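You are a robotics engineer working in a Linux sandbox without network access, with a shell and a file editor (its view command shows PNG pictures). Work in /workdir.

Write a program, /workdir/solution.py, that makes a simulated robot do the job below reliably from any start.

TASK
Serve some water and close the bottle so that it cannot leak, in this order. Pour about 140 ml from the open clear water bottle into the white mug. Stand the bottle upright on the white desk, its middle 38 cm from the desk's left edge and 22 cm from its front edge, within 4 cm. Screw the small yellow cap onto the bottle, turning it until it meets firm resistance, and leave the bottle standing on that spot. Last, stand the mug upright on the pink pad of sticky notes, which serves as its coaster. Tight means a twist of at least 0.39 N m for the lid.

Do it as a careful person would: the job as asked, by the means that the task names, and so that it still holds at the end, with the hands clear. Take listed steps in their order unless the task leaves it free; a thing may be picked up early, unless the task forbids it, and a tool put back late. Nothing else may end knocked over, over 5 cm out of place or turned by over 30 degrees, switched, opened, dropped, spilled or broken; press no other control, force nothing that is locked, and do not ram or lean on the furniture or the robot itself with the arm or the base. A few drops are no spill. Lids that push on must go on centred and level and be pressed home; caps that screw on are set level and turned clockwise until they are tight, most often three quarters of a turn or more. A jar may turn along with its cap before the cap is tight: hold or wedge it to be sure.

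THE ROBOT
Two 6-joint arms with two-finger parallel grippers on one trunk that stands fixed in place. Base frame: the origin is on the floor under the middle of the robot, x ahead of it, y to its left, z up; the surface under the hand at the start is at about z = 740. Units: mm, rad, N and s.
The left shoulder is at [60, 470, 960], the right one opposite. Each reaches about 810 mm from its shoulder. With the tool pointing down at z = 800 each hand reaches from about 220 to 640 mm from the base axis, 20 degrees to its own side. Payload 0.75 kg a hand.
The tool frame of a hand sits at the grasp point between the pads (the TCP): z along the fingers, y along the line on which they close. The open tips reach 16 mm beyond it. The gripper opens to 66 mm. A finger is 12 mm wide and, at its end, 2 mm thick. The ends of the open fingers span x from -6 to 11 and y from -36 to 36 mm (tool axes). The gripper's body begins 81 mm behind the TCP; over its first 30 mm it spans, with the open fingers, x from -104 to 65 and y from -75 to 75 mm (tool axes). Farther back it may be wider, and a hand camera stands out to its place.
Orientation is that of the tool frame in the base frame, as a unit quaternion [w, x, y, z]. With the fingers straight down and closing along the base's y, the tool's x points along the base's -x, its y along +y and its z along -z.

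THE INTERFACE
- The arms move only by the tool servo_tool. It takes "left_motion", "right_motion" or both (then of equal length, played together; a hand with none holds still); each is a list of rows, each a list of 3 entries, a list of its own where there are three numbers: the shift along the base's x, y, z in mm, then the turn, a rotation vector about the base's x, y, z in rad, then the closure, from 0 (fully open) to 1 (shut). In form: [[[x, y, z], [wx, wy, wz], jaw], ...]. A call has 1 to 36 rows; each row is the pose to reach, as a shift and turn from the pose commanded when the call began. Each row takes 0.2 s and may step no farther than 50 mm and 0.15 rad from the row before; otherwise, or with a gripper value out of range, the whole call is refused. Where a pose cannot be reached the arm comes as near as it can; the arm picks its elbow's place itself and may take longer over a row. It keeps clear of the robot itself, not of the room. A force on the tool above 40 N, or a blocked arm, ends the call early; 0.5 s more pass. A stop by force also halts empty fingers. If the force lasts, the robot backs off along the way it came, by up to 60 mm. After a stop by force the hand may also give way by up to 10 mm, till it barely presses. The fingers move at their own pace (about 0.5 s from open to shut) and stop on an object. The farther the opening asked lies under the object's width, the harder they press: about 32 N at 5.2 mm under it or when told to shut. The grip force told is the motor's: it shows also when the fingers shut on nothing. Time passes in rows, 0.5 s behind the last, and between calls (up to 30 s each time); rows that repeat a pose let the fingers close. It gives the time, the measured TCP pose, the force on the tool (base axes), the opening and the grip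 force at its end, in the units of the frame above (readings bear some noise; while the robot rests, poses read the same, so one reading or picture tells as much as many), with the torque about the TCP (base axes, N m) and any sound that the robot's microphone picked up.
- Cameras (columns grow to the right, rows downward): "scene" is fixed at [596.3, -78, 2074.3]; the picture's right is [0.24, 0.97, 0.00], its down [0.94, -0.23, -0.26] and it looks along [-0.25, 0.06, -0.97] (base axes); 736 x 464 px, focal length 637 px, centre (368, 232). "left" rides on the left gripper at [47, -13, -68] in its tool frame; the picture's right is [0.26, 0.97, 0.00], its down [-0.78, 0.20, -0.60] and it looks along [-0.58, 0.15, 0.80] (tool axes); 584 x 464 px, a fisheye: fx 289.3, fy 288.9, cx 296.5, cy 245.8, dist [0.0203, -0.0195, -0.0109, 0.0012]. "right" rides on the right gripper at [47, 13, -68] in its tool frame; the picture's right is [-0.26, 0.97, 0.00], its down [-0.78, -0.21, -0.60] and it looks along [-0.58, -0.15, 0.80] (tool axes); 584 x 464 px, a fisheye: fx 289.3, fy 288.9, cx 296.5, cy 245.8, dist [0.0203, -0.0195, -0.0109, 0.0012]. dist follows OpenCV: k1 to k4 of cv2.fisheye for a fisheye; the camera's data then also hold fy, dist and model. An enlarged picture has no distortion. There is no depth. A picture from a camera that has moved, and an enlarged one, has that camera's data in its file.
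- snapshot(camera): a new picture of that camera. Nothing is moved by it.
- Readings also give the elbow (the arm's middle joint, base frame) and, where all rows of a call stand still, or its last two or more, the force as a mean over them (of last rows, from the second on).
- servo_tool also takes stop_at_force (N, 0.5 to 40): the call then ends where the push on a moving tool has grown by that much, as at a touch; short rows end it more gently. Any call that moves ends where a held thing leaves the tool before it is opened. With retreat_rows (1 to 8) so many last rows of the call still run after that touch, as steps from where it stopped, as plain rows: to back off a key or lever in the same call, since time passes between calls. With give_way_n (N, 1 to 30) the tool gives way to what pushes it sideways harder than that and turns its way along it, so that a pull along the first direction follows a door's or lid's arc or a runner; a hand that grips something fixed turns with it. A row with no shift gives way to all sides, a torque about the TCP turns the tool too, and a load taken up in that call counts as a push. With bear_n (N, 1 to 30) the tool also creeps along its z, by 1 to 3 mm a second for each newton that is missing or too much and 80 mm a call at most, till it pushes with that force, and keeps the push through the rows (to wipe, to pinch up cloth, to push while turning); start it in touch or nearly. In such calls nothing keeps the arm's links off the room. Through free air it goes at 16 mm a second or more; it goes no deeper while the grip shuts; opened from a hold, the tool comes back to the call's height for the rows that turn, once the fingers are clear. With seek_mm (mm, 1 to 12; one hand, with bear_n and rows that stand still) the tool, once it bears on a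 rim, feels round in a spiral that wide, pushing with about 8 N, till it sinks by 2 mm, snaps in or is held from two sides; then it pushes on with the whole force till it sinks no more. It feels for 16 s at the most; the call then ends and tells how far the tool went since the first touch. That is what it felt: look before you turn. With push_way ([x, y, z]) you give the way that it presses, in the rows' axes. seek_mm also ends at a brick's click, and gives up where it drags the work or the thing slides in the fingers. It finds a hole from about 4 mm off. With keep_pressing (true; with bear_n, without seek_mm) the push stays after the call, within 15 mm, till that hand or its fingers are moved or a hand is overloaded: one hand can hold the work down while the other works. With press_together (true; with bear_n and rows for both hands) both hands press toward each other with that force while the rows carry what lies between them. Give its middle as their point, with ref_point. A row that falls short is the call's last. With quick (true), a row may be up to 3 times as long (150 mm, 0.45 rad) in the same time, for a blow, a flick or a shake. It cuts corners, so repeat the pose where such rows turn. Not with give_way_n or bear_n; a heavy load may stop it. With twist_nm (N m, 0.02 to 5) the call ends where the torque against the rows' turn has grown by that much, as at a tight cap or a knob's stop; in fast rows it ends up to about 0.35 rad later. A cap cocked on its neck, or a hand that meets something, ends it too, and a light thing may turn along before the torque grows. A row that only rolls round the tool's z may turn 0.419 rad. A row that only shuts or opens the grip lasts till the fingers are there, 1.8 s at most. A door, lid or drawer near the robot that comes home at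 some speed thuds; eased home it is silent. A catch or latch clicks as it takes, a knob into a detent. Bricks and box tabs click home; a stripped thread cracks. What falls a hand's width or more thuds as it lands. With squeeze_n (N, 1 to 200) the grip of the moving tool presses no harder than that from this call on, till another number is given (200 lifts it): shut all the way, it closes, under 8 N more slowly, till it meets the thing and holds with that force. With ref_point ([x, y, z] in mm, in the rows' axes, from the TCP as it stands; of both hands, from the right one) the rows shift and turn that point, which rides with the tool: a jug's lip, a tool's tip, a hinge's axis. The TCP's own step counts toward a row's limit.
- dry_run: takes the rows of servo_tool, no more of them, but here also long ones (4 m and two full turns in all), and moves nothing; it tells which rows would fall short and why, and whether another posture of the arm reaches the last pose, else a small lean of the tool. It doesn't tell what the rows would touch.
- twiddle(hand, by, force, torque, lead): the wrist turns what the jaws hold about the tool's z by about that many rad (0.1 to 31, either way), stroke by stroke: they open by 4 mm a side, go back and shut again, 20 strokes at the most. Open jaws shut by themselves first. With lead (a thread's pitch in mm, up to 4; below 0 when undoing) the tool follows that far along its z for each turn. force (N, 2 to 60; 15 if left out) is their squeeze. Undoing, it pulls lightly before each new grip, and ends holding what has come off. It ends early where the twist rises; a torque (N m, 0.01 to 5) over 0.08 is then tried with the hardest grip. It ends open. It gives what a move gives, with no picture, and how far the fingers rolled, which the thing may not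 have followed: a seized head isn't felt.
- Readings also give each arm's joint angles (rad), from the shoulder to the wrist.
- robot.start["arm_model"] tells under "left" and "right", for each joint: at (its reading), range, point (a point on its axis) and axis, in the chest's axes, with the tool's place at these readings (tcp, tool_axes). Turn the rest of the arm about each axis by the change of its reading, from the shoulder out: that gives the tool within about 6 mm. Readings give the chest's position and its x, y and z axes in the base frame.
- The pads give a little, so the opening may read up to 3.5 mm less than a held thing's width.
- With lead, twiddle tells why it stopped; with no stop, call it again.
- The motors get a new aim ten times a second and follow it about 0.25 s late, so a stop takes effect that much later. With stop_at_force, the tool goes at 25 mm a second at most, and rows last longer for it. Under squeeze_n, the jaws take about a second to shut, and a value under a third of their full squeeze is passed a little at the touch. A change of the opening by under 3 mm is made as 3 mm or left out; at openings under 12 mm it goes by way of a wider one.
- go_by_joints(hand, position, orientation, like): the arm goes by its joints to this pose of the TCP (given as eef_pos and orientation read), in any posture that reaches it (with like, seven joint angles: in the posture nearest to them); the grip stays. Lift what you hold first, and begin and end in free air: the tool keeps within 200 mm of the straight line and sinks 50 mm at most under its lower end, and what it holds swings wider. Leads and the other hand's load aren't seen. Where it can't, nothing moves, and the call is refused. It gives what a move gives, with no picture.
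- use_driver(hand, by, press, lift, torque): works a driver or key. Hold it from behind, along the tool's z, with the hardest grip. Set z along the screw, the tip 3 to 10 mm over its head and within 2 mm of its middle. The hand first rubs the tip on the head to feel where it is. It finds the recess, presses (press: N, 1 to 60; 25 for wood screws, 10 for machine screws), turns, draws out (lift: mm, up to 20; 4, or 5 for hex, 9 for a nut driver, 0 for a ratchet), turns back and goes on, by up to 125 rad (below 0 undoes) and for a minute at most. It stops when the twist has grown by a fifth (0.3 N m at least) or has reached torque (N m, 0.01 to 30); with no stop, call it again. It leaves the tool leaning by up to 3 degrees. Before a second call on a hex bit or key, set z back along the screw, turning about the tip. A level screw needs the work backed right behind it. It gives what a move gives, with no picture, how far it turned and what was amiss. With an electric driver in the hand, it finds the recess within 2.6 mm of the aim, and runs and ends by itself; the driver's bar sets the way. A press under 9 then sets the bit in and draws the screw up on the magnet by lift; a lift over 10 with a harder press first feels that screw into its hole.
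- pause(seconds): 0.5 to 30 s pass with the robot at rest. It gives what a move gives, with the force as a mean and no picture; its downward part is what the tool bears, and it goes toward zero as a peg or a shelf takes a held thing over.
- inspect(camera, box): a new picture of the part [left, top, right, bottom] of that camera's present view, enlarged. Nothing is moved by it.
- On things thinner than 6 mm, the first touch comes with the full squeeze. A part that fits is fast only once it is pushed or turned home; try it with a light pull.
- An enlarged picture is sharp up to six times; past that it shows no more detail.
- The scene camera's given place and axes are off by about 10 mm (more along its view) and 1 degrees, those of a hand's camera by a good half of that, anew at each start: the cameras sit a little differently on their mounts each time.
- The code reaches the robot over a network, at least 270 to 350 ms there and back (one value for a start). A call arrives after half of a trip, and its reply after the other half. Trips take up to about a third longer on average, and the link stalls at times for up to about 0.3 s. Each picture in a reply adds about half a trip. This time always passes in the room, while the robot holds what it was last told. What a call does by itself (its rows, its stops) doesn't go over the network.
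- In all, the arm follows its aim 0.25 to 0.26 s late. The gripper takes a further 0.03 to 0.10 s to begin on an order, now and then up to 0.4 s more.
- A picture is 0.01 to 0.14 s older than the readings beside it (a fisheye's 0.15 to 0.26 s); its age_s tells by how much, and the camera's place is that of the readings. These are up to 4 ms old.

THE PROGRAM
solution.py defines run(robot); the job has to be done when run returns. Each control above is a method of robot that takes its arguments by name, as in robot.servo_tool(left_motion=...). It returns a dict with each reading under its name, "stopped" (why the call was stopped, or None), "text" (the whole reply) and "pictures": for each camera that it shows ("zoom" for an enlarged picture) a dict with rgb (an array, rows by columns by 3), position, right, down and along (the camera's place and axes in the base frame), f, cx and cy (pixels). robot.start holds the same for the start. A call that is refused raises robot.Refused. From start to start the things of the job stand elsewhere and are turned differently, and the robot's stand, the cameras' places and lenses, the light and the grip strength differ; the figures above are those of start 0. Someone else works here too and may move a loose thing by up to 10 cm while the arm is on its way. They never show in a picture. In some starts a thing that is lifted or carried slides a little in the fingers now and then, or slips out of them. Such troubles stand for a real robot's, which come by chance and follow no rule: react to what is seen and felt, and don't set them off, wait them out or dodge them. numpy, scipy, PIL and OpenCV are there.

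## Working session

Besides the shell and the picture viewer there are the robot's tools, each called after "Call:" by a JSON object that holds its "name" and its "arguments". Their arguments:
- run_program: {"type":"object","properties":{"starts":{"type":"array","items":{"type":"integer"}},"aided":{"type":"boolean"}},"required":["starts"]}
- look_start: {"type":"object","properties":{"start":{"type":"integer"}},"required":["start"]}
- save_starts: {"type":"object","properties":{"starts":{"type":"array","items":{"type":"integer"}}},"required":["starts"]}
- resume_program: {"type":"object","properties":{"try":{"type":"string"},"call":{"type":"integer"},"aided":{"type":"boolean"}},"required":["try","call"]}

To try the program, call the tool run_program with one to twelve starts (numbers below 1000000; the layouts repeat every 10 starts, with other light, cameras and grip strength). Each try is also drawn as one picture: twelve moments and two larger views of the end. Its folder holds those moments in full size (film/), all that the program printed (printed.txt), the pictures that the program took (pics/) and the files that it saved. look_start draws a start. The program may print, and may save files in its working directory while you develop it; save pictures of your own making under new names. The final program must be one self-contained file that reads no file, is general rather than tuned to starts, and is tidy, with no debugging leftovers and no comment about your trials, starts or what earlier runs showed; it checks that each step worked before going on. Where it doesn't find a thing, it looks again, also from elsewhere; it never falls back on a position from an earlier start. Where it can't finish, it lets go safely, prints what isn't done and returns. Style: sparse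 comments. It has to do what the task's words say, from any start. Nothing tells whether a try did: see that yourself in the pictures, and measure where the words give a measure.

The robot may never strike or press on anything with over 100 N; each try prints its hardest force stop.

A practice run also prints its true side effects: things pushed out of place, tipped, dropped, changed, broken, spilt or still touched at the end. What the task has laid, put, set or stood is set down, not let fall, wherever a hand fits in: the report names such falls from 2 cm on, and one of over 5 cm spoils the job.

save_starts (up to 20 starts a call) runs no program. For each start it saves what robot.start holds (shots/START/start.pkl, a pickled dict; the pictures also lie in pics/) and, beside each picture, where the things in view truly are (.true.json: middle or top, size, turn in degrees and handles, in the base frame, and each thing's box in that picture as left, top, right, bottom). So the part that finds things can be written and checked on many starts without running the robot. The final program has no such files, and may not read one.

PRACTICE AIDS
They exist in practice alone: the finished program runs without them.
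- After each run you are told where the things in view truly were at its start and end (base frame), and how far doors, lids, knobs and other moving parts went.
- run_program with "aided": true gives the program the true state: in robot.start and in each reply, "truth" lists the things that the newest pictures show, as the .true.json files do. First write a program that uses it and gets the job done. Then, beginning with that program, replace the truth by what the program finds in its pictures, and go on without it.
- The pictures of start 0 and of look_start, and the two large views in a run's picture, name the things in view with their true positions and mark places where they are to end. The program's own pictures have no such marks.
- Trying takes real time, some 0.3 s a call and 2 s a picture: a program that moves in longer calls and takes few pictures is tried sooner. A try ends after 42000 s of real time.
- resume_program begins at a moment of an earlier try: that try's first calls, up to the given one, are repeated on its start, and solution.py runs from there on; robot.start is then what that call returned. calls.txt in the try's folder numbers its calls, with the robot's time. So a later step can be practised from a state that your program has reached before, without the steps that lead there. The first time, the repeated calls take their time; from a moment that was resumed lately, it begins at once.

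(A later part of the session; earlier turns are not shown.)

```bash
cd /workdir && wc -l src/*.py && cat src/e_job.py
```

```text
  164 src/a_geo.py
  300 src/b_arm.py
   74 src/c_cal.py
  177 src/d_see.py
   27 src/devrec.py
  573 src/e_job.py
   32 src/fake.py
   54 src/offline.py
   11 src/t_dev.py
   23 src/t_survey.py
   26 src/vw.py
 1461 total


# ---------------------------------------------------------------- the job

WANTED = 140.0  # ml
FROM_FRONT, FROM_LEFT = 220.0, 380.0
TIGHT = 0.55  # N m: the 0.39 asked for, the wrist's own friction and a reserve
SEATED = 14.6  # from the ring's middle to that of a cap that is set on, and to the lip
TILTS = np.arange(0, 106, 15)
OUTLINES = {"bottle": RING, "mug": RIM, "cap": CAP}
# The squeeze, the least and the most opening that mean a hold, and the weight in kg.
PICKS = {"bottle": (26, 44, 63, 0.3), "mug": (32, 0.6, 9, 0.42), "cap": (15, 27, 35, 0.0)}


def best(options, what):
    """Picks from (margin, penalty, choice) options; the narrower a margin, the more each mm of it counts."""
    good = [o for o in options if o[0] > 3]
    if not good:
        raise Failed(f"there is no room {what}")
    return max(good, key=lambda o: 15 * math.log(o[0]) - o[1])[2]


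def turned(azimuth):
    return rot(UP, azimuth)


def side_grasp(height, pitch):
    return Grasp("bottle", UP * (height - RING.height), tool_axes(0, pitch * DEG), Arm.OPEN)


def cap_grasp(lean):
    R = tool_axes(0, (90 - lean) * DEG)
    return Grasp("cap", -R[:, 2] * (12.3 + lean / 14), R, 52)


def pouring(grasp, rim, azimuth, tilt):
    """The tool's pose with the bottle tipped to its left and the lip coming down over the mug."""
    W = turned(azimuth) @ rot(X, -np.asarray(tilt) * DEG)
    back = 8 + 130 * np.maximum(1 - np.asarray(tilt) / 60, 0) ** 1.5
    high = 28 + 215 * np.maximum(1 - np.asarray(tilt) / 90, 0) ** 1.2
    lip = rim - times(back, heading(azimuth + math.pi / 2)) + times(high, UP)
    return grasp.tool(lip - apply(W, [0, 11, SEATED]), W)


class Job:
    def __init__(self, robot):
        self.room, readings = Room(), dict(robot.start)
        self.left, self.right = self.arms = [Arm(robot, readings, self.room, side) for side in ("left", "right")]
        self.left.other, self.right.other = self.right, self.left
        self.places, self.goal = self.room.places, None
        self.poured, self.tipping = 0.0, None

    # -- looking

    def park(self, arm):
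        if norm(arm.pose()[0] - PARK[arm.side][:3]) > 20:
            arm.travel(*station(PARK[arm.side]))

    def survey(self):
        for arm in self.arms:
            self.park(arm)
            arm.anchor()
        views = []
        for arm in self.arms[::-1]:
            own = []
            for spec in SURVEY[arm.side]:
                arm.travel(*station(spec))
                own.append(arm.look())
            self.park(arm)
            arm.lens, arm.fingers = own[0], finger_mask(own)
            for view in own:
                view.hidden = arm.fingers
            views += own
        print("calibration", calibrate(self.arms, views))
        middle, span = np.array([440, 20, self.room.desk]), (260, 330)
        found = {name: shape.search(views, middle + UP * shape.height, span, 9) for name, shape in OUTLINES.items()}
        print(found)
        for name, (place, score) in found.items():
            if score < OUTLINES[name].clear:
                raise Failed(f"the {name} wasn't found")
        self.room.desk = np.mean([place[2] - OUTLINES[name].height for name, (place, _) in found.items()]) - 1.5
        pad = find_pad(views, flat(middle) + UP * (self.room.desk + 10), span)
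        if pad is None:
            raise Failed("the pad wasn't found")
        self.places.update({name: place for name, (place, _) in found.items()}, pad=pad)
        corner, along_left, along_front = desk_corner(views, self.room.desk)
        self.goal = corner + FROM_FRONT * along_left + FROM_LEFT * along_front
        self.room.fill(clutter(views, corner, along_left, along_front, self.places.values()))
        self.see_handle(views)
        print(self.places, self.goal, self.room.desk)

    def see_handle(self, views):
        scores = handle_scores(views, self.places["mug"])
        if scores.max() > 0.2:
            self.room.handle = scores.argmax() * 5 * DEG
        print("handle", scores.max(), scores.argmax() * 5)

    def find(self, arm, name):
        """Looks for a thing that isn't where it was, from one place after another."""
        self.room.lost.add(name)
        views, old = [], self.places[name]
        for spec in sorted(SURVEY[arm.side], key=lambda s: norm(station(s)[0] + station(s)[1][:, 2] * 150 - old)):
            try:
                arm.travel(*station(spec))
            except Failed:
                continue
            views.append(arm.look())
            if len(views) < 3:
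                continue
            span = 70 + 25 * len(views)
            if name == "pad":
                place = find_pad(views, old, span + 60)
            else:
                shape = OUTLINES[name]
                place, score = shape.search(views, flat(old) + UP * (self.room.desk + shape.height), span, 6)
                print("find", name, place, score)
                place = place if score > shape.clear else None
            if place is not None:
                self.places[name] = place
                self.room.lost.discard(name)
                if name == "mug":
                    self.room.handle = None
                    self.see_handle(views)
                return
        raise Failed(f"the {name} wasn't found again")

    def still_there(self, arm, name):
        """Takes a close look at a thing, and looks for it if it has gone."""
        shape, old = OUTLINES[name], self.places[name]
        view = arm.zoom(old, 1.5 * shape.radius + 18)
        sight = unit(old - view.p)
        grazing = sight[2] > -0.5
        place, score = shape.locate([view], old, (18, 14, 5) if grazing else (14, 14, 0), turned(bearing(sight)))
        print("look", arm.side, name, place, place - old, round(score, 2), grazing)
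        if grazing:
            across = unit(np.cross(sight, UP))
            place = old + across * (across @ (place - old))
        if score < shape.clear or norm(place - old) > 13:
            self.find(arm, name)
            return False
        self.places[name] = place
        if name == "mug" and self.room.handle is None:
            self.see_handle([view])
        return True

    # -- taking, carrying and setting down

    def radial(self, arm, place):
        return bearing(place - arm.chain.shoulder)

    def reach(self, arm, grasp, place, azimuths, ignore=()):
        """The margins for coming down to a thing at each of the azimuths."""
        return arm.margins(*grasp.approach(place, turned(azimuths)), ignore=[grasp.name, *ignore], opening=grasp.opening)

    def take(self, arm, name, plan):
        """Comes down on a thing, looking at it on the way, and grips it. The plan lists grasps and azimuths."""
        newtons, least, most, _ = PICKS[name]
        for _ in range(6):
            if name in self.room.lost:
                self.find(arm, name)
            grasp, azimuth = best(plan(), f"to take the {name}")
            arm.jaw = 1 - grasp.opening / Arm.OPEN

            def stage(i):
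                p, R = grasp.approach(self.places[name], turned(azimuth))
                return p[i], R[i]

            arm.travel(*stage(0))
            if not self.still_there(arm, name):
                continue
            arm.follow([stage(1)])
            if not (self.centre(arm, name) if name == "cap" else self.still_there(arm, name)):
                continue
            arm.turn_to(*stage(1))
            arm.follow([stage(2)], step=15)
            arm.trim(stage(2)[0], within=1.2, tries=3)
            arm.follow([stage(4)], step=12)
            arm.trim(stage(4)[0], within=1.2, tries=3)
            width = arm.shut(newtons)
            print("took", name, width, arm.pose()[0] - stage(4)[0], np.degrees(azimuth), grasp.R[2, 2])
            if least < width < most:
                grasp.offset[2] += arm.pose()[0][2] - stage(4)[0][2]
                return grasp
            arm.open(grasp.opening)
            arm.follow([stage(1)])
        raise Failed(f"the {name} couldn't be gripped")

    def centre(self, arm, name):
        """Finds a thing from two opposite rolls of the wrist, which cancels the camera's bias."""
        found = []
        for roll in (math.pi / 2, -math.pi / 2):
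            arm.roll(roll)
            if not self.still_there(arm, name):
                return False
            found.append(self.places[name])
        self.places[name] = np.mean(found, axis=0)
        return True

    def lift(self, arm, name, plan):
        if not arm.grasp:
            arm.grasp, arm.load = self.take(arm, name, plan), PICKS[name][3]
            if name == "mug" and self.room.handle is not None:
                arm.grasp.handle = self.room.handle - self.azimuth(arm)
            arm.shift(UP * 25, step=10)
        if arm.read("grip_width") < PICKS[name][1]:
            raise Failed(f"the {name} has slipped out")

    def azimuth(self, arm):
        return bearing(arm.grasp.thing(*arm.pose())[1][:, 0])

    def carry(self, arm, ends, azimuths, margins, penalties):
        """Takes a held thing upright, and no higher than needed, to the best of several ends. Gives its index."""
        grasp, now = arm.grasp, self.azimuth(arm)
        start, floor = grasp.thing(*arm.pose())[0], self.room.desk + OUTLINES[grasp.name].height
        part, options = np.r_[np.linspace(0, 1, 12), 1], []
        for rise, extra in itertools.product((45, 125, 240), (0, -2 * math.pi, 2 * math.pi)):
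            places = start + part[:, None] * (ends - start)[..., None, :]
            places[..., :-1, 2] = np.maximum(places[..., :-1, 2], floor + rise)
            swing = wrap(azimuths - now) + extra
            p, R = grasp.tool(places, turned(now + swing[:, None] * part))
            options += zip(np.minimum(arm.margins(p, R, ignore=["pad"]), margins), penalties + rise / 12 + np.abs(swing),
                           zip(range(len(p)), p, R))
        i, p, R = best(options, f"to carry the {grasp.name}")
        arm.follow(list(zip(p, R)), step=16, turn=0.08)
        return i

    def set_down(self, arm, place, azimuth):
        """Lowers a held thing till it stands, and lets go."""
        grasp = arm.grasp
        p, R = grasp.tool(place, turned(azimuth))
        for i, rise in enumerate(np.arange(arm.pose()[0][2] - p[2] - 9, -25, -9)):
            before = arm.pose()[0][2]
            arm.follow([(p + UP * rise, R)], step=4, onward=i > 0)
            print("lowered", round(rise), arm.pose()[0] - p, np.degrees(log(arm.pose()[1] @ R.T)), arm.read("contact_force"))
            if i and before - arm.pose()[0][2] < 4.5:
                break
        else:
            raise Failed(f"the {grasp.name} found nothing to stand on")
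        arm.load = 0.0
        arm.relax()
        self.places[grasp.name] = flat(grasp.thing(*arm.pose())[0]) + UP * place[2]
        if grasp.name == "mug":
            self.room.handle = None if grasp.handle is None else grasp.handle + azimuth
        self.let_go(arm, grasp)

    def let_go(self, arm, grasp):
        arm.open(grasp.opening)
        p, R = arm.pose()
        if grasp.name == "bottle":
            p = p - flat(R[:, 2]) * 45 + UP * 45
            arm.follow([(p, R), (p + UP * 110, R)], step=15)
        else:
            arm.follow([(p + UP * (70 if grasp.name == "mug" else 22), R)], step=12)

    # -- the mug

    def plan_mug(self, target):
        """A grasp on the rim, away from the handle, with which the mug can also be set down on the target."""
        arm, rim, options = self.left, self.places["mug"], []
        azimuths = np.arange(-180, 180, 10) * DEG
        for pitch, side in itertools.product((90, 75, 60), (1, -1)):
            grasp = Grasp("mug", (0, 37.4 * side, -25), tool_axes(0, pitch * DEG), 40)
            there = self.reach(arm, grasp, target, azimuths, ["handle", "pad", "other arm"]).max()
            here = self.reach(arm, grasp, rim, azimuths, ["other arm"] + ["handle"] * (self.room.handle is None))
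            options += [(min(m, there), (90 - pitch) / 4 + abs(wrap(a - self.radial(arm, rim))), (grasp, a))
                        for m, a in zip(here, azimuths)]
        return options

    def lift_mug(self, target):
        self.park(self.right)
        self.lift(self.left, "mug", lambda: self.plan_mug(target))

    def bring_mug(self, target, short=0, handle=None):
        """Carries the mug over a place, or so far short of it that the hand's camera sees the place."""
        arm, azimuths = self.left, np.arange(-180, 180, 10) * DEG
        ends = target + UP * 40 - short * apply(turned(azimuths), unit(flat(arm.grasp.offset)))
        there = self.reach(arm, arm.grasp, target, azimuths, ["pad"])
        off = np.abs(wrap(azimuths + arm.grasp.handle - handle)) if handle and arm.grasp.handle else 0 * azimuths
        return azimuths[self.carry(arm, ends, azimuths, there, 15 * off)]

    def see_pad(self):
        """Whether the pad lies where it did; its place is brought up to date."""
        old = self.places["pad"]
        place = find_pad([self.left.look()], old, 150)
        print("pad", place, old)
        if place is None or norm(place - old) > 15:
            self.find(self.right, "pad")
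            self.park(self.right)
        else:
            self.places["pad"] = (place + old) / 2
        return norm(self.places["pad"] - old) < 15

    def serve(self):
        arm, rise = self.left, UP * (RIM.height + 1.5)
        self.lift_mug(self.places["pad"] + rise)
        for _ in range(3):
            azimuth = self.bring_mug(self.places["pad"] + rise, 97)
            if self.see_pad():
                break
        arm.follow([arm.grasp.tool(self.places["pad"] + rise + UP * 40, turned(azimuth))], step=12)
        self.set_down(arm, self.places["pad"] + rise, azimuth)
        self.still_there(arm, "mug")
        if norm(flat(self.places["mug"] - self.places["pad"])) > 20:
            raise Failed("the mug isn't on the pad")

    # -- pouring

    def spot(self):
        """Where the ring is to be: over the goal, or a little nearer if the cap would be hard to reach there."""
        way = flat(self.right.chain.shoulder - self.goal)
        return self.goal + unit(way) * np.clip(norm(way) - 535, 0, 22) + UP * (RING.height + 1.5)

    def pour_options(self, grasp):
        """Points to pour onto and azimuths, with the margin and the penalty of each pair."""
        side, extra = choices(np.arange(-75, -5, 3) * DEG, (0, 10, 20))
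        rims, azimuths = self.places["mug"] + times(extra, UP), self.radial(self.right, self.places["mug"]) + side
        p, R = pouring(grasp, rims[:, None], azimuths[:, None], TILTS)
        margins = self.right.margins(p, R, grasp=grasp, opening=58, ignore=["mug", "other arm"])
        return rims, azimuths, margins, 0.8 * extra + 3 * np.abs(side + 0.7)

    def plan_bottle(self, ahead=True):
        """A grasp from the side with which the bottle can also be poured from and stood on its spot."""
        arm, options, sides = self.right, [], np.arange(-70, -5, 5) * DEG
        for pitch in (20, 15, 27):
            grasp, ring = side_grasp(80, pitch), self.places["bottle"]
            later = self.reach(arm, grasp, self.spot(), self.radial(arm, self.spot()) + sides, ["other arm"]).max()
            if ahead:
                later = min(later, self.pour_options(grasp)[2].max())
            here = self.reach(arm, grasp, ring, self.radial(arm, ring) + sides, ["other arm"])
            options += [(min(m, later), abs(pitch - 20) / 2 + 5 * abs(side + 0.5),
                         (grasp, self.radial(arm, ring) + side)) for m, side in zip(here, sides)]
        return options

    def plan_watch(self, way, other=None):
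        """A pose of the left hand whose camera looks into the mug from about the given side."""
        arm, rim = self.left, self.places["mug"]
        azimuth, pitch, distance = choices(np.arange(-180, 180, 10) * DEG, (84, 90, 96), (230, 270, 310))
        R = tool_axes(azimuth, pitch * DEG)
        p = arm.vantage(rim - UP * 15, distance, R)
        off = np.abs(wrap(bearing(p + apply(R, arm.lens.mount[0]) - rim) - way))
        margins = arm.margins(p[:, None], R[:, None], other=other) - 100 * (off > 100 * DEG)
        return best(zip(margins, 8 * off ** 2 + distance / 15 + abs(pitch - 90) / 3, zip(p, R)), "to look into the mug")

    def elbow_room(self, rim, handle):
        """The narrowest margin of the work on the bottle if the mug stood there."""
        now = self.places["mug"], self.room.handle
        self.places["mug"], self.room.handle = rim, handle
        margin = min(max(option[0] for option in plan) for plan in (self.plan_bottle(), self.plan_hold(self.spot())))
        self.places["mug"], self.room.handle = now
        return min(margin, norm(flat(rim - self.spot())) - 85)

    def make_room(self):
        """Sets the mug aside if it stands where it can't be poured into, or in the bottle's way."""
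        if self.left.grasp or self.elbow_room(self.places["mug"], self.room.handle) < 5.5:
            middle = flat(self.spot()) + [-50, 150, self.room.desk + RIM.height + 1.5]
            cells = plan_cells(middle, 70, 35).reshape(-1, 3)
            cells = cells[self.room.distance(cells - UP * 85, ["mug", "handle"]) > 50]
            place = best([(self.elbow_room(c, math.pi / 2), norm(c - middle) / 30, c) for c in cells], "to pour")
            self.lift_mug(place)
            self.set_down(self.left, place, self.bring_mug(place, handle=math.pi / 2))

    def gauge(self):
        """The water in the mug in ml, as the left camera sees it; also notes how the bottle lies in the fingers."""
        old, grasp = self.places["mug"], self.right.grasp
        ring, W = grasp.thing(*self.right.pose())
        view = self.left.zoom((2 * old + ring) / 3, 50 + norm(ring - old) / 2) if self.tipping else self.left.zoom(old, 62)
        rim, score = RIM.locate([view], old, (8, 8, 0))
        if score < RIM.clear or norm(rim - old) > 8:
            self.room.lost.add("mug")
            raise Failed("the mug has been moved")
        if self.tipping:
            seen, clear = RING.locate([view], ring, (14, 3, 28), W)
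            print("  ring", (seen - ring) @ W, round(clear, 2), grasp.offset)
            if clear > RING.clear:
                grasp.offset -= np.clip((seen - ring) @ W, -12, 12) * [0.6, 0, 0.6]
        rim = RIM.locate([view], rim, (3, 3, 5))[0]
        depth, strength = water_line(view, rim)
        print("gauge", rim, round(score, 2), depth, round(strength, 3), self.left.readings["time"])
        return 3.9 * (88 - depth) if strength > 0.014 else 0.0

    def tip(self, tilts, **options):
        grasp, (rim, azimuth, _) = self.right.grasp, self.tipping
        self.tipping = rim, azimuth, tilts[-1]
        self.right.follow([pouring(grasp, rim, azimuth, tilt) for tilt in tilts], **options)

    def untip(self):
        if self.tipping:
            self.tip(np.linspace(self.tipping[2], 0, 16)[1:], turn=0.13)
            self.tipping = None

    def pour(self):
        arm = self.right
        if "mug" in self.room.lost:
            self.find(self.left, "mug")
        if not arm.grasp:
            self.make_room()
            self.left.travel(*self.plan_watch(self.radial(self.left, self.places["mug"]) + math.pi))
            if not self.still_there(self.left, "mug"):
                raise Failed("the mug has been moved")
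            self.park(self.left)
        self.lift(arm, "bottle", self.plan_bottle)
        rims, azimuths, margins, penalties = self.pour_options(arm.grasp)
        i = self.carry(arm, arm.grasp.thing(*pouring(arm.grasp, rims, azimuths, 0))[0], azimuths, margins, penalties)
        azimuth, extra = azimuths[i], rims[i] - self.places["mug"]
        sweep = arm.chain.ik(*pouring(arm.grasp, rims[i], azimuth, TILTS))[0]
        self.left.travel(*self.plan_watch(azimuth + math.pi / 2, arm.balls(sweep)))
        if not self.still_there(self.left, "mug"):
            raise Failed("the mug has been moved")
        self.poured = max(self.poured, self.gauge())
        self.tipping, tilt = (self.places["mug"] + extra, azimuth, 0), 45.0
        self.tip(np.linspace(0, tilt, 10))
        for _ in range(4):
            self.tip([tilt])
            while self.poured < WANTED - 6 and tilt < 108:
                tilt += np.clip((WANTED - self.poured) / 3.2, 3.5, 22) / np.interp(tilt, [50, 70, 78, 83], [5, 7, 15, 22])
                self.tip([tilt], onward=True)
                self.poured = max(self.poured, self.gauge())
                print("tilt", round(tilt, 1), self.poured, arm.pose()[0] - arm.chain.fk(arm.goal)[0])
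            self.tip([tilt - 7, tilt - 14], turn=0.13)
            arm.load = 0.16
            arm.call("pause", seconds=1.5)
            self.poured = self.gauge() or self.poured
            if self.poured > WANTED - 10 or tilt >= 108:
                break
        self.untip()
        print(f"poured about {self.poured:.0f} ml")

    def stand(self):
        arm = self.right
        self.park(self.left)
        self.lift(arm, "bottle", lambda: self.plan_bottle(False))
        spot = self.spot()
        azimuths = self.radial(arm, spot) + np.arange(-70, -5, 5) * DEG
        i = self.carry(arm, spot + UP * 50, azimuths, self.reach(arm, arm.grasp, spot, azimuths), 0)
        self.set_down(arm, spot, azimuths[i])
        self.still_there(arm, "bottle")
        if norm(flat(self.places["bottle"] - self.goal)) > 32:
            raise Failed("the bottle isn't on its spot")

    # -- the cap

    def plan_strokes(self, ring):
        """The least lean that gives the hand a good stroke over the bottle, and that stroke's azimuths."""
        arm = self.right
        azimuths = self.radial(arm, ring) + np.arange(165, -166, -5) * DEG
        for lean in (0, 6, 10, 14, 18, 22):
            grasp = cap_grasp(lean)
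            p, R = grasp.tool(ring + times([SEATED - 3, 32], UP), turned(azimuths)[:, None])
            runs = ndimage.label(arm.margins(p, R, ignore=["bottle", "other arm"], opening=46) > 2)[0]
            stroke = azimuths[runs == np.bincount(runs, runs > 0).argmax()] if runs.any() else []
            if len(stroke) > 18:
                return lean, stroke
        raise Failed("there is no room to turn the cap")

    def plan_hold(self, ring):
        """A grasp with which the left hand steadies the bottle under the turning right one."""
        lean, stroke = self.plan_strokes(ring)
        sweep = self.right.chain.ik(*cap_grasp(lean).tool(ring + UP * SEATED, turned(stroke[::6])))[0]
        other, options = self.right.balls(sweep, cap_grasp(lean), 46), []
        azimuths = self.radial(self.left, ring) + np.arange(-80, 81, 5) * DEG
        for height, pitch in itertools.product((105, 122), (15, 8, 24)):
            grasp = side_grasp(height, pitch)
            p, R = grasp.tool(ring, turned(azimuths)[:, None])
            margins = np.minimum(self.reach(self.left, grasp, ring, azimuths, ["other arm"]),
                                 self.left.margins(p, R, ignore=["bottle"], other=other))
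            options += [(m, abs(pitch - 15) / 3 + (height - 105) / 2, (grasp, a)) for m, a in zip(margins, azimuths)]
        return options

    def plan_cap(self, lean):
        arm, place = self.right, self.places["cap"]
        sides = np.arange(-150, 151, 10) * DEG
        margins = self.reach(arm, cap_grasp(lean), place, self.radial(arm, place) + sides)
        return [(m, abs(side), (cap_grasp(lean), self.radial(arm, place) + side)) for m, side in zip(margins, sides)]

    def twist(self):
        """The torque with which the cap resists."""
        along = self.right.told()[1][:, 2]
        return float(np.dot(self.right.read("torque"), along) / along[2])

    def seat(self, stroke):
        """Sets the cap level on the bottle's neck."""
        arm = self.right

        def over(rise):
            return arm.grasp.tool(self.places["bottle"] + UP * (SEATED + rise), turned(stroke[0]))

        middle = arm.grasp.tool(self.places["bottle"] + UP * (SEATED + 17), turned(stroke.mean()))
        arm.travel(*arm.chain.fk(arm.chain.ik(*middle)[0] - np.eye(6)[1] * 0.08))
        arm.follow([middle], step=10)
        if not self.centre(arm, "bottle"):
            raise Failed("the bottle has been moved")
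        arm.turn_to(*over(12))
        arm.follow([over(8.5)], step=2)
        arm.trim(over(8.5)[0], within=0.4)
        arm.follow([over(-3)], step=1.5)
        rest = arm.pose()[0] - over(0)[0]
        print("seated", rest)
        if rest[2] > 3.5:
            arm.shift(UP * 20)
            raise Failed("the cap didn't go on the neck")

    def screw(self, stroke):
        """Turns the cap clockwise, stroke by stroke, till it resists firmly."""
        arm, grasp, total = self.right, self.right.grasp, 0.0
        while total < 1080:
            place, W = grasp.thing(*arm.pose())
            start, angle = stroke[0] + wrap(bearing(W[:, 0]) - stroke[0]), 0.0
            arm.shut(32)

            def at(degrees):
                return grasp.tool(place - UP * (1 + degrees / 120), turned(start - degrees * DEG))

            span, firm = (start - stroke[-1]) / DEG, self.twist() > 0.2
            while angle < span - 1:
                onward, angle = angle > 0, min(angle + (4 if firm else 60), span)
                stopped = arm.follow([at(angle)], turn=0.07, onward=onward, twist_nm=0.5 if firm else 0.18)
                if stopped:
                    angle = angle + wrap(start - angle * DEG - self.azimuth(arm)) / DEG
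                firm = firm or bool(stopped) or self.twist() > 0.2
                print("turn", round(total + angle), round(self.twist(), 2), stopped, arm.pose()[0] - at(angle)[0], self.left.read("torque"))
                if self.twist() > TIGHT:
                    return total + angle
            total += angle
            arm.relax()
            place = grasp.thing(*arm.pose())[0]
            arm.open(46)
            arm.follow([grasp.tool(place, turned(a)) for a in stroke[::-1]], turn=0.14)
            arm.grasp = grasp
        raise Failed("the cap doesn't get tight")

    def close(self):
        arm = self.right
        lean, stroke = self.plan_strokes(self.places["bottle"])
        self.lift(arm, "cap", lambda: self.plan_cap(lean))
        if self.left.jaw < 1:
            self.park(arm)
            self.hold = self.take(self.left, "bottle", lambda: self.plan_hold(self.places["bottle"]))
        self.seat(stroke)
        print("turned", self.screw(stroke))
        arm.relax()
        del self.places["cap"]
        self.let_go(arm, arm.grasp)
        self.park(arm)
        self.let_go(self.left, self.hold)

    def finish(self):
        for arm in self.arms:
            self.park(arm)

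    def recover(self):
        self.untip()


def run(robot):
    job = Job(robot)
    steps = [("looking round", job.survey), ("pouring", job.pour), ("standing the bottle", job.stand),
             ("closing the bottle", job.close), ("standing the mug on the pad", job.serve), ("clearing the hands", job.finish)]
    for i, (what, step) in enumerate(steps):
        for _ in range(TRIES):
            try:
                print("==", what, job.left.readings["time"])
                step()
                break
            except (Failed, robot.Refused) as trouble:
                print(f"{what}: {trouble}")
                job.recover()
        else:
            print("Not done:", ", ".join(name for name, _ in steps[i:]))
            return
    print("Done.")


TRIES = 1
```

```bash
cd /workdir && cat src/b_arm.py
```

```text
# ---------------------------------------------------------------- room and arms

AMPLE = 35.0  # mm of clearance beyond which more is no better


class Room:
    """What the arms keep clear of: a height map of the clutter, and the job's things as upright cylinders."""
    CELL = 10.0
    CELLS = grid(np.arange(0, 800, CELL), np.arange(-700, 600, CELL), np.arange(5, 360, CELL))
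    TALLEST = 215
    # Top and radius of each cylinder, from the thing's place: that of its ring, its rim or its middle.
    SHAPES = {"bottle": [(-50, 32), (-25, 24), (20, 17)], "mug": [(2, 40)], "cap": [(7, 17)], "pad": [(0, 50)]}

    def __init__(self):
        self.desk, self.places, self.handle, self.lost = 740.0, {}, None, set()
        self.fill(np.full(self.CELLS.shape[:2], self.TALLEST))

    def fill(self, heights):
        self.field = (ndimage.distance_transform_edt(self.CELLS[..., 2] > heights[..., None]) - 0.5) * self.CELL

    def cylinders(self, ignore):
        for name, place in self.places.items():
            for up, radius in self.SHAPES[name] if name not in ignore else ():
                yield place + UP * up, radius + 100 * (name in self.lost)
        if "mug" in self.places and "handle" not in ignore:
            top = self.places["mug"] - UP * 5
            yield from [(top, 78)] if self.handle is None else [(top + heading(self.handle) * r, 11) for r in (50, 67)]

    def distance(self, points, ignore=()):
        index = (points - self.CELLS[0, 0, 0] - UP * self.desk) / self.CELL
        gap = ndimage.map_coordinates(self.field, np.moveaxis(index, -1, 0), order=1, mode="nearest")
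        gap += np.maximum(index[..., 2] - self.field.shape[2], 0) * self.CELL
        for top, radius in self.cylinders(ignore):
            out, up = norm(points[..., :2] - top[:2]) - radius, points[..., 2] - top[2]
            gap = np.minimum(gap, np.hypot(np.maximum(out, 0), np.maximum(up, 0)) + np.minimum(np.maximum(out, up), 0))
        return gap


class Grasp:
    """How a thing is held: the tool's pose in the frame of the thing, whose turn in the room is called W."""
    HULLS = {"bottle": [(-170, 33), (-135, 33), (-100, 32), (-68, 31), (-32, 21), (0, 17)],
             "mug": [(-25, 46), (-65, 44)], "cap": [(0, 17)]}

    # The TCP's places for two looks on the way: how far back and how high for the first, how high for the second.
    LOOKS = {"bottle": (100, 72, 37), "mug": (0, 130, 55), "cap": (0, 160, 62)}

    def __init__(self, name, offset, R, opening):
        self.name, self.offset, self.R, self.opening, self.handle = name, np.array(offset, float), R, opening, None

    def tool(self, place, W):
        p = place + apply(W, self.offset)
        return p, np.broadcast_to(W @ self.R, p.shape + (3,))

    def approach(self, place, W):
        """Five poses: those of the two looks, and on down to the grasp."""
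        back, far, near = np.subtract(self.LOOKS[self.name], [0, self.offset[2], self.offset[2]])
        shifts, W = np.vstack([(-back, 0, far), times(np.linspace(near, 0, 4), UP)]), W[..., None, :, :]
        return self.tool(place + apply(W, shifts), W)

    def thing(self, p, R):
        return p - apply(R @ self.R.T, self.offset), R @ self.R.T

    def balls(self):
        hull = np.array([(0, 0, up, radius) for up, radius in self.HULLS[self.name]], float)
        if self.handle is not None:
            hull = np.vstack([hull] + [np.r_[heading(self.handle) * 58 - UP * down, 20] for down in (25, 55)])
        return np.c_[(hull[:, :3] - self.offset) @ self.R, hull[:, 3]]


class Arm:
    """One arm. Its poses and postures are true ones: the readings corrected by the calibration."""
    # Balls (x, y, z, radius) round a finger and the hand in tool axes, and along the forearm.
    FINGER = np.array([(3, 2, 10, 6), (3, 6, -5, 9), (3, 10, -20, 13), (18, 14, -50, 16), (-18, 14, -50, 16)])
    BODY = np.array([(x, y, -88, 20) for x in (-10, 10) for y in (-62, -31, 0, 31, 62)] + [
        (50, 13, -84, 17), (50, -13, -84, 17), (-92, 0, -118, 35), (-50, 0, -128, 22),
        (-10, 0, -125, 38), (0, 0, -165, 38), (0, 0, -200, 42)])
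    FOREARM = np.array([(0.17, 42), (0.33, 42), (0.5, 32), (0.67, 32), (0.83, 32), (1, 45)])
    # How far each joint sags per N m, and the half width of its friction band.
    SAG = np.array([0, -0.195, -0.09, -0.6, -0.65, 0]) * DEG
    BAND = np.array([0.2, 0.7, 0.4, 0.17, 0.27, 0.27]) * DEG
    BAND_PER_NM = np.array([0, 0.06, 0.03, 0.2, 0.1, 0]) * DEG
    OPEN = 66.0

    def __init__(self, robot, readings, room, side):
        self.robot, self.readings, self.room, self.side = robot, readings, room, side
        self.chain, self.other = Chain(robot.start, side), None
        self.error = np.zeros(12)  # joint offsets, then the camera's turn and shift on its mount
        self.jaw, self.load, self.grasp = 0.0, 0.0, None
        self.aim, self.goal, self.way = self.told(), self.joints(), np.zeros(6)
        self.lens, self.fingers = None, None

    def call(self, control, **arguments):
        reply = getattr(self.robot, control)(**arguments)
        self.readings.update(reply)
        return reply

    def read(self, name):
        return self.readings[f"{self.side}_{name}"]

    def told(self):
        w, x, y, z = self.read("orientation")
        return np.array(self.read("eef_pos"), float), Rotation.from_quat([x, y, z, w]).as_matrix()

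    def joints(self):
        return self.chain.ik(*self.told())[0] + self.error[:6]

    def pose(self):
        return self.chain.fk(self.joints())

    # -- camera

    def camera_pose(self, view, error):
        p, R = self.chain.fk(view.q + error[:6])
        return p + R @ (view.mount[0] + error[9:]), R @ rot(error[6:9]) @ view.mount[1]

    def look(self, box=None):
        if box is None:
            view = View(self.robot.snapshot(camera=self.side)["pictures"][self.side])
        else:
            view = View(self.robot.inspect(camera=self.side, box=[int(v) for v in box])["pictures"]["zoom"])
        p, R = self.told()
        view.arm, view.q, view.mount = self, self.chain.ik(p, R)[0], (R.T @ (view.p - p), R.T @ view.R)
        view.p, view.R = self.camera_pose(view, self.error)
        if box is None and self.fingers is not None:
            view.hidden = self.fingers
        return view

    def zoom(self, point, radius):
        """An enlarged picture of a ball round the point."""
        (p0, R0), (p, R) = self.chain.fk(self.lens.q + self.error[:6]), self.pose()
        point = p0 + R0 @ R.T @ (point - p)
        half = np.clip(self.lens.f[0] * radius / norm(point - self.lens.p), 40, 160)
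        centre = np.clip(self.lens.pixels(point), half, np.subtract(self.lens.rgb.shape[1::-1], half))
        return self.look(np.r_[centre - half, centre + half])

    def vantage(self, target, distance, R):
        """Where the TCP has to be for the camera to see the target between the fingers."""
        return target - apply(R, self.lens.mount[0] + times(distance, self.lens.mount[1][:, 2]))

    # -- planning

    def balls(self, q, grasp=None, opening=None):
        grasp = grasp or self.grasp
        finger = self.FINGER + [0, (opening or self.read("grip_width")) / 2, 0, 0]
        hand = np.vstack([grasp.balls() if grasp else np.zeros((0, 4)), finger, finger * [1, -1, 1, 1], self.BODY])
        p, R, _, points = self.chain.frames(q)
        forearm = points[..., 3:4, :] + self.FOREARM[:, :1] * (points[..., 2:3, :] - points[..., 3:4, :])
        centres = np.concatenate([p[..., None, :] + hand[:, :3] @ inverse(R), forearm], -2)
        return centres, np.r_[hand[:, 3], self.FOREARM[:, 1]]

    def clearance(self, q, ignore=(), grasp=None, opening=None, other=None):
        """The gap to the room and to the other arm, which may be given as the balls that it will sweep."""
        centres, radii = self.balls(q, grasp, opening)
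        carried = [g.name for g in (grasp, self.grasp, self.other.grasp) if g]
        gap = self.room.distance(centres, [*ignore, *carried] + ["handle"] * ("mug" in carried))
        body = -len(self.BODY) - len(self.FOREARM)
        gap[..., body:] = np.minimum(gap[..., body:], centres[..., body:, 2] - self.room.desk)
        if "other arm" not in ignore:
            theirs, sizes = other or self.other.balls(self.other.joints())
            for size in np.unique(sizes):
                gap = np.minimum(gap, KDTree(theirs[..., sizes == size, :].reshape(-1, 3)).query(centres)[0] - size)
        return (gap - radii).min(-1)

    def margins(self, p, R, **room):
        """The least ease or clearance along each of a stack of paths."""
        q, ease = self.chain.ik(p, R)
        margin = np.minimum(ease.min(-1), AMPLE)
        margin[np.abs(np.diff(q, axis=-2)).max((-1, -2), initial=0) > 2.5] = -AMPLE
        good = margin > 0
        if good.any():
            margin[good] = np.minimum(margin[good], self.clearance(q[good], **room).min(-1))
        return margin

    # -- moving

    def friction(self, q):
        """Middle and half width of the band within which each joint's aim may lie without moving it."""
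        p, R, axes, points = self.chain.frames(q)
        shoulder, elbow, wrist = (points[..., i, :] for i in (1, 2, 3))
        torque = np.zeros(q.shape)
        for place, kg, joints in (((shoulder + elbow) / 2, 0.8, 2), ((elbow + wrist) / 2, 0.75, 3),
                                  (wrist + R[..., 2] * 70, 0.85, 6), (p, self.load, 6)):
            moment = np.cross(place[..., None, :] - points, -0.0098 * kg * UP)
            torque += (axes * moment).sum(-1) * (np.arange(6) < joints)
        return self.SAG * torque, self.BAND + self.BAND_PER_NM * np.abs(torque)

    def send(self, aims, **options):
        """Plays poses, given as they would be read. Returns why it was stopped, or None."""
        ps, Rs = between([self.aim] + list(aims), 45, 0.14)
        for first in range(1, len(ps), 36):
            p, R = ps[first:first + 36], Rs[first:first + 36]
            rows = [[d.tolist(), w.tolist(), self.jaw] for d, w in zip(p - self.aim[0], log(R @ self.aim[1].T))]
            stopped = self.call("servo_tool", **{f"{self.side}_motion": rows}, **options)["stopped"]
            self.aim = self.told() if stopped else (p[-1], R[-1])
            if stopped:
                return stopped

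    def anchor(self):
        """Rows count from the pose last commanded; going to a pose by the joints makes that one known."""
        q = self.joints() - self.error[:6]
        p, R = self.chain.fk(q + self.friction(q)[0])
        self.call("go_by_joints", hand=self.side, position=p.tolist(), like=np.insert(q, 2, 0).tolist(),
                  orientation=np.roll(Rotation.from_matrix(R).as_quat(), 1).tolist())
        self.aim = p, R

    def drive(self, path, onward=False, **options):
        """Goes along postures, with each moving joint's aim leading by its friction.

        It starts from where the arm is or, going onward, from where the last drive was to end."""
        q = np.vstack([self.goal if onward else self.joints(), path]) - self.error[:6]
        way = np.tile(self.way * onward, (len(q), 1))
        for i, step in enumerate(np.diff(q, axis=0)):
            way[i + 1] = np.where(np.abs(step) > 0.01 * DEG, np.sign(step), way[i])
        way[0] = 0.7 * way[1]
        middle, half = self.friction(q)
        aims = q + middle + way * half
        aims = aims[1:] if onward else np.where(np.ptp(q, axis=0) < 0.06 * DEG, self.chain.ik(*self.aim)[0], aims)
        stopped = self.send(zip(*self.chain.fk(aims)), **options)
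        self.goal, self.way = self.joints() if stopped else path[-1], way[-1]
        return stopped

    def follow(self, poses, step=20.0, turn=0.1, onward=False, **options):
        """Goes straight through the poses; a stop is a failure unless one was asked for."""
        q, ease = self.chain.ik(*between([self.chain.fk(self.goal) if onward else self.pose(), *poses], step, turn))
        if ease[1:].min() < -6 or np.abs(np.diff(q, axis=0)).max() > 1.5:
            raise Failed(f"the {self.side} hand can't reach {np.round(self.chain.fk(q[-1])[0])}")
        stopped = self.drive(q[1:], onward, **options)
        if stopped and not options:
            raise Failed(stopped)
        return stopped

    def roll(self, angle):
        """Turns the last joint alone to an angle."""
        q = self.joints()
        self.drive(np.linspace(q, np.r_[q[:5], angle], 2 + int(abs(angle - q[5]) / 0.135))[1:])

    def turn_to(self, p, R):
        """Goes by the joints to a pose close by that may be rolled far from the present one."""
        q, goal = self.joints(), self.chain.ik(p, R)[0]
        self.drive(np.linspace(q, goal, 3 + int(np.abs(goal - q).max() / 0.12))[1:])

    def shift(self, by, step=20.0):
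        p, R = self.pose()
        self.follow([(p + by, R)], step)

    def travel(self, p, R, **room):
        """Goes by the joints to a pose, raising the arm on the way as far as that is needed."""
        start, (goal, ease) = self.joints(), self.chain.ik(p, R)
        best = (math.inf, None)
        for a, b, order in itertools.product((0, 0.15, 0.35, 0.7), (0, 0.15, 0.35, 0.7), range(3)):
            first, last = start - np.eye(6)[1] * a, goal - np.eye(6)[1] * b
            via = [first, np.r_[first[:3], last[3:]], np.r_[last[:3], first[3:]]][order]
            corners = [start, first, via, last, goal]
            path = np.vstack([np.linspace(u, v, 1 + math.ceil((np.abs(v - u) / [.06, .06, .07, .12, .12, .13]).max()))[1:]
                              for u, v in zip(corners, corners[1:])] + [goal])
            gap = self.clearance(np.vstack([start, path]), **room)
            cost = len(path) + (np.maximum(AMPLE + 10 - gap, 0) ** 2).sum() / 20
            if gap.min() > min(8, gap[0] - 2, gap[-1] - 2) and cost < best[0]:
                best = cost, path
            if gap.min() > AMPLE + 10:
                break
        if ease < -3 or best[1] is None:
            raise Failed(f"the {self.side} hand finds no clear way to {np.round(p)}")
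        stopped = self.drive(best[1])
        if stopped:
            raise Failed(stopped)

    def trim(self, point, within=0.5, tries=4):
        """Brings the TCP sideways onto a point close by with the wrist alone, which has the least friction."""
        aim, extra = self.chain.ik(*self.aim)[0], np.zeros(3)
        for _ in range(tries):
            q = self.joints()
            tip, R, axes, points = self.chain.frames(q)
            miss = R[:, :2].T @ (point - tip)
            if norm(miss) < within:
                break
            change = np.linalg.solve(R[:, :2].T @ np.cross(axes[3:5], tip - points[3:5]).T, miss)
            change = np.r_[change, -change[0] * math.cos(q[4])]
            way = np.where(np.abs(change) > 0.06 * DEG, np.sign(change), 0)
            middle, half = self.friction(q)
            extra = np.where(extra * way > 0, extra, 0)
            aim[3:] = (q - self.error[:6] + middle)[3:] + change + way * half[3:] * 0.9 + extra
            self.send([self.chain.fk(aim)] * 2)
            extra += ((q - self.joints())[3:] + change) * 0.7

    def relax(self):
        """Stops pressing on whatever the hand touches."""
        q = self.joints() - self.error[:6]
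        self.send([self.chain.fk(q + self.friction(q)[0])] * 2)

    def open(self, width=OPEN):
        self.jaw, self.load, self.grasp = 1 - width / self.OPEN, 0.0, None
        self.send([self.aim] * 3)

    def shut(self, newtons):
        self.jaw = 1.0
        self.send([self.aim] * 6, squeeze_n=newtons)
        return self.read("grip_width")
```

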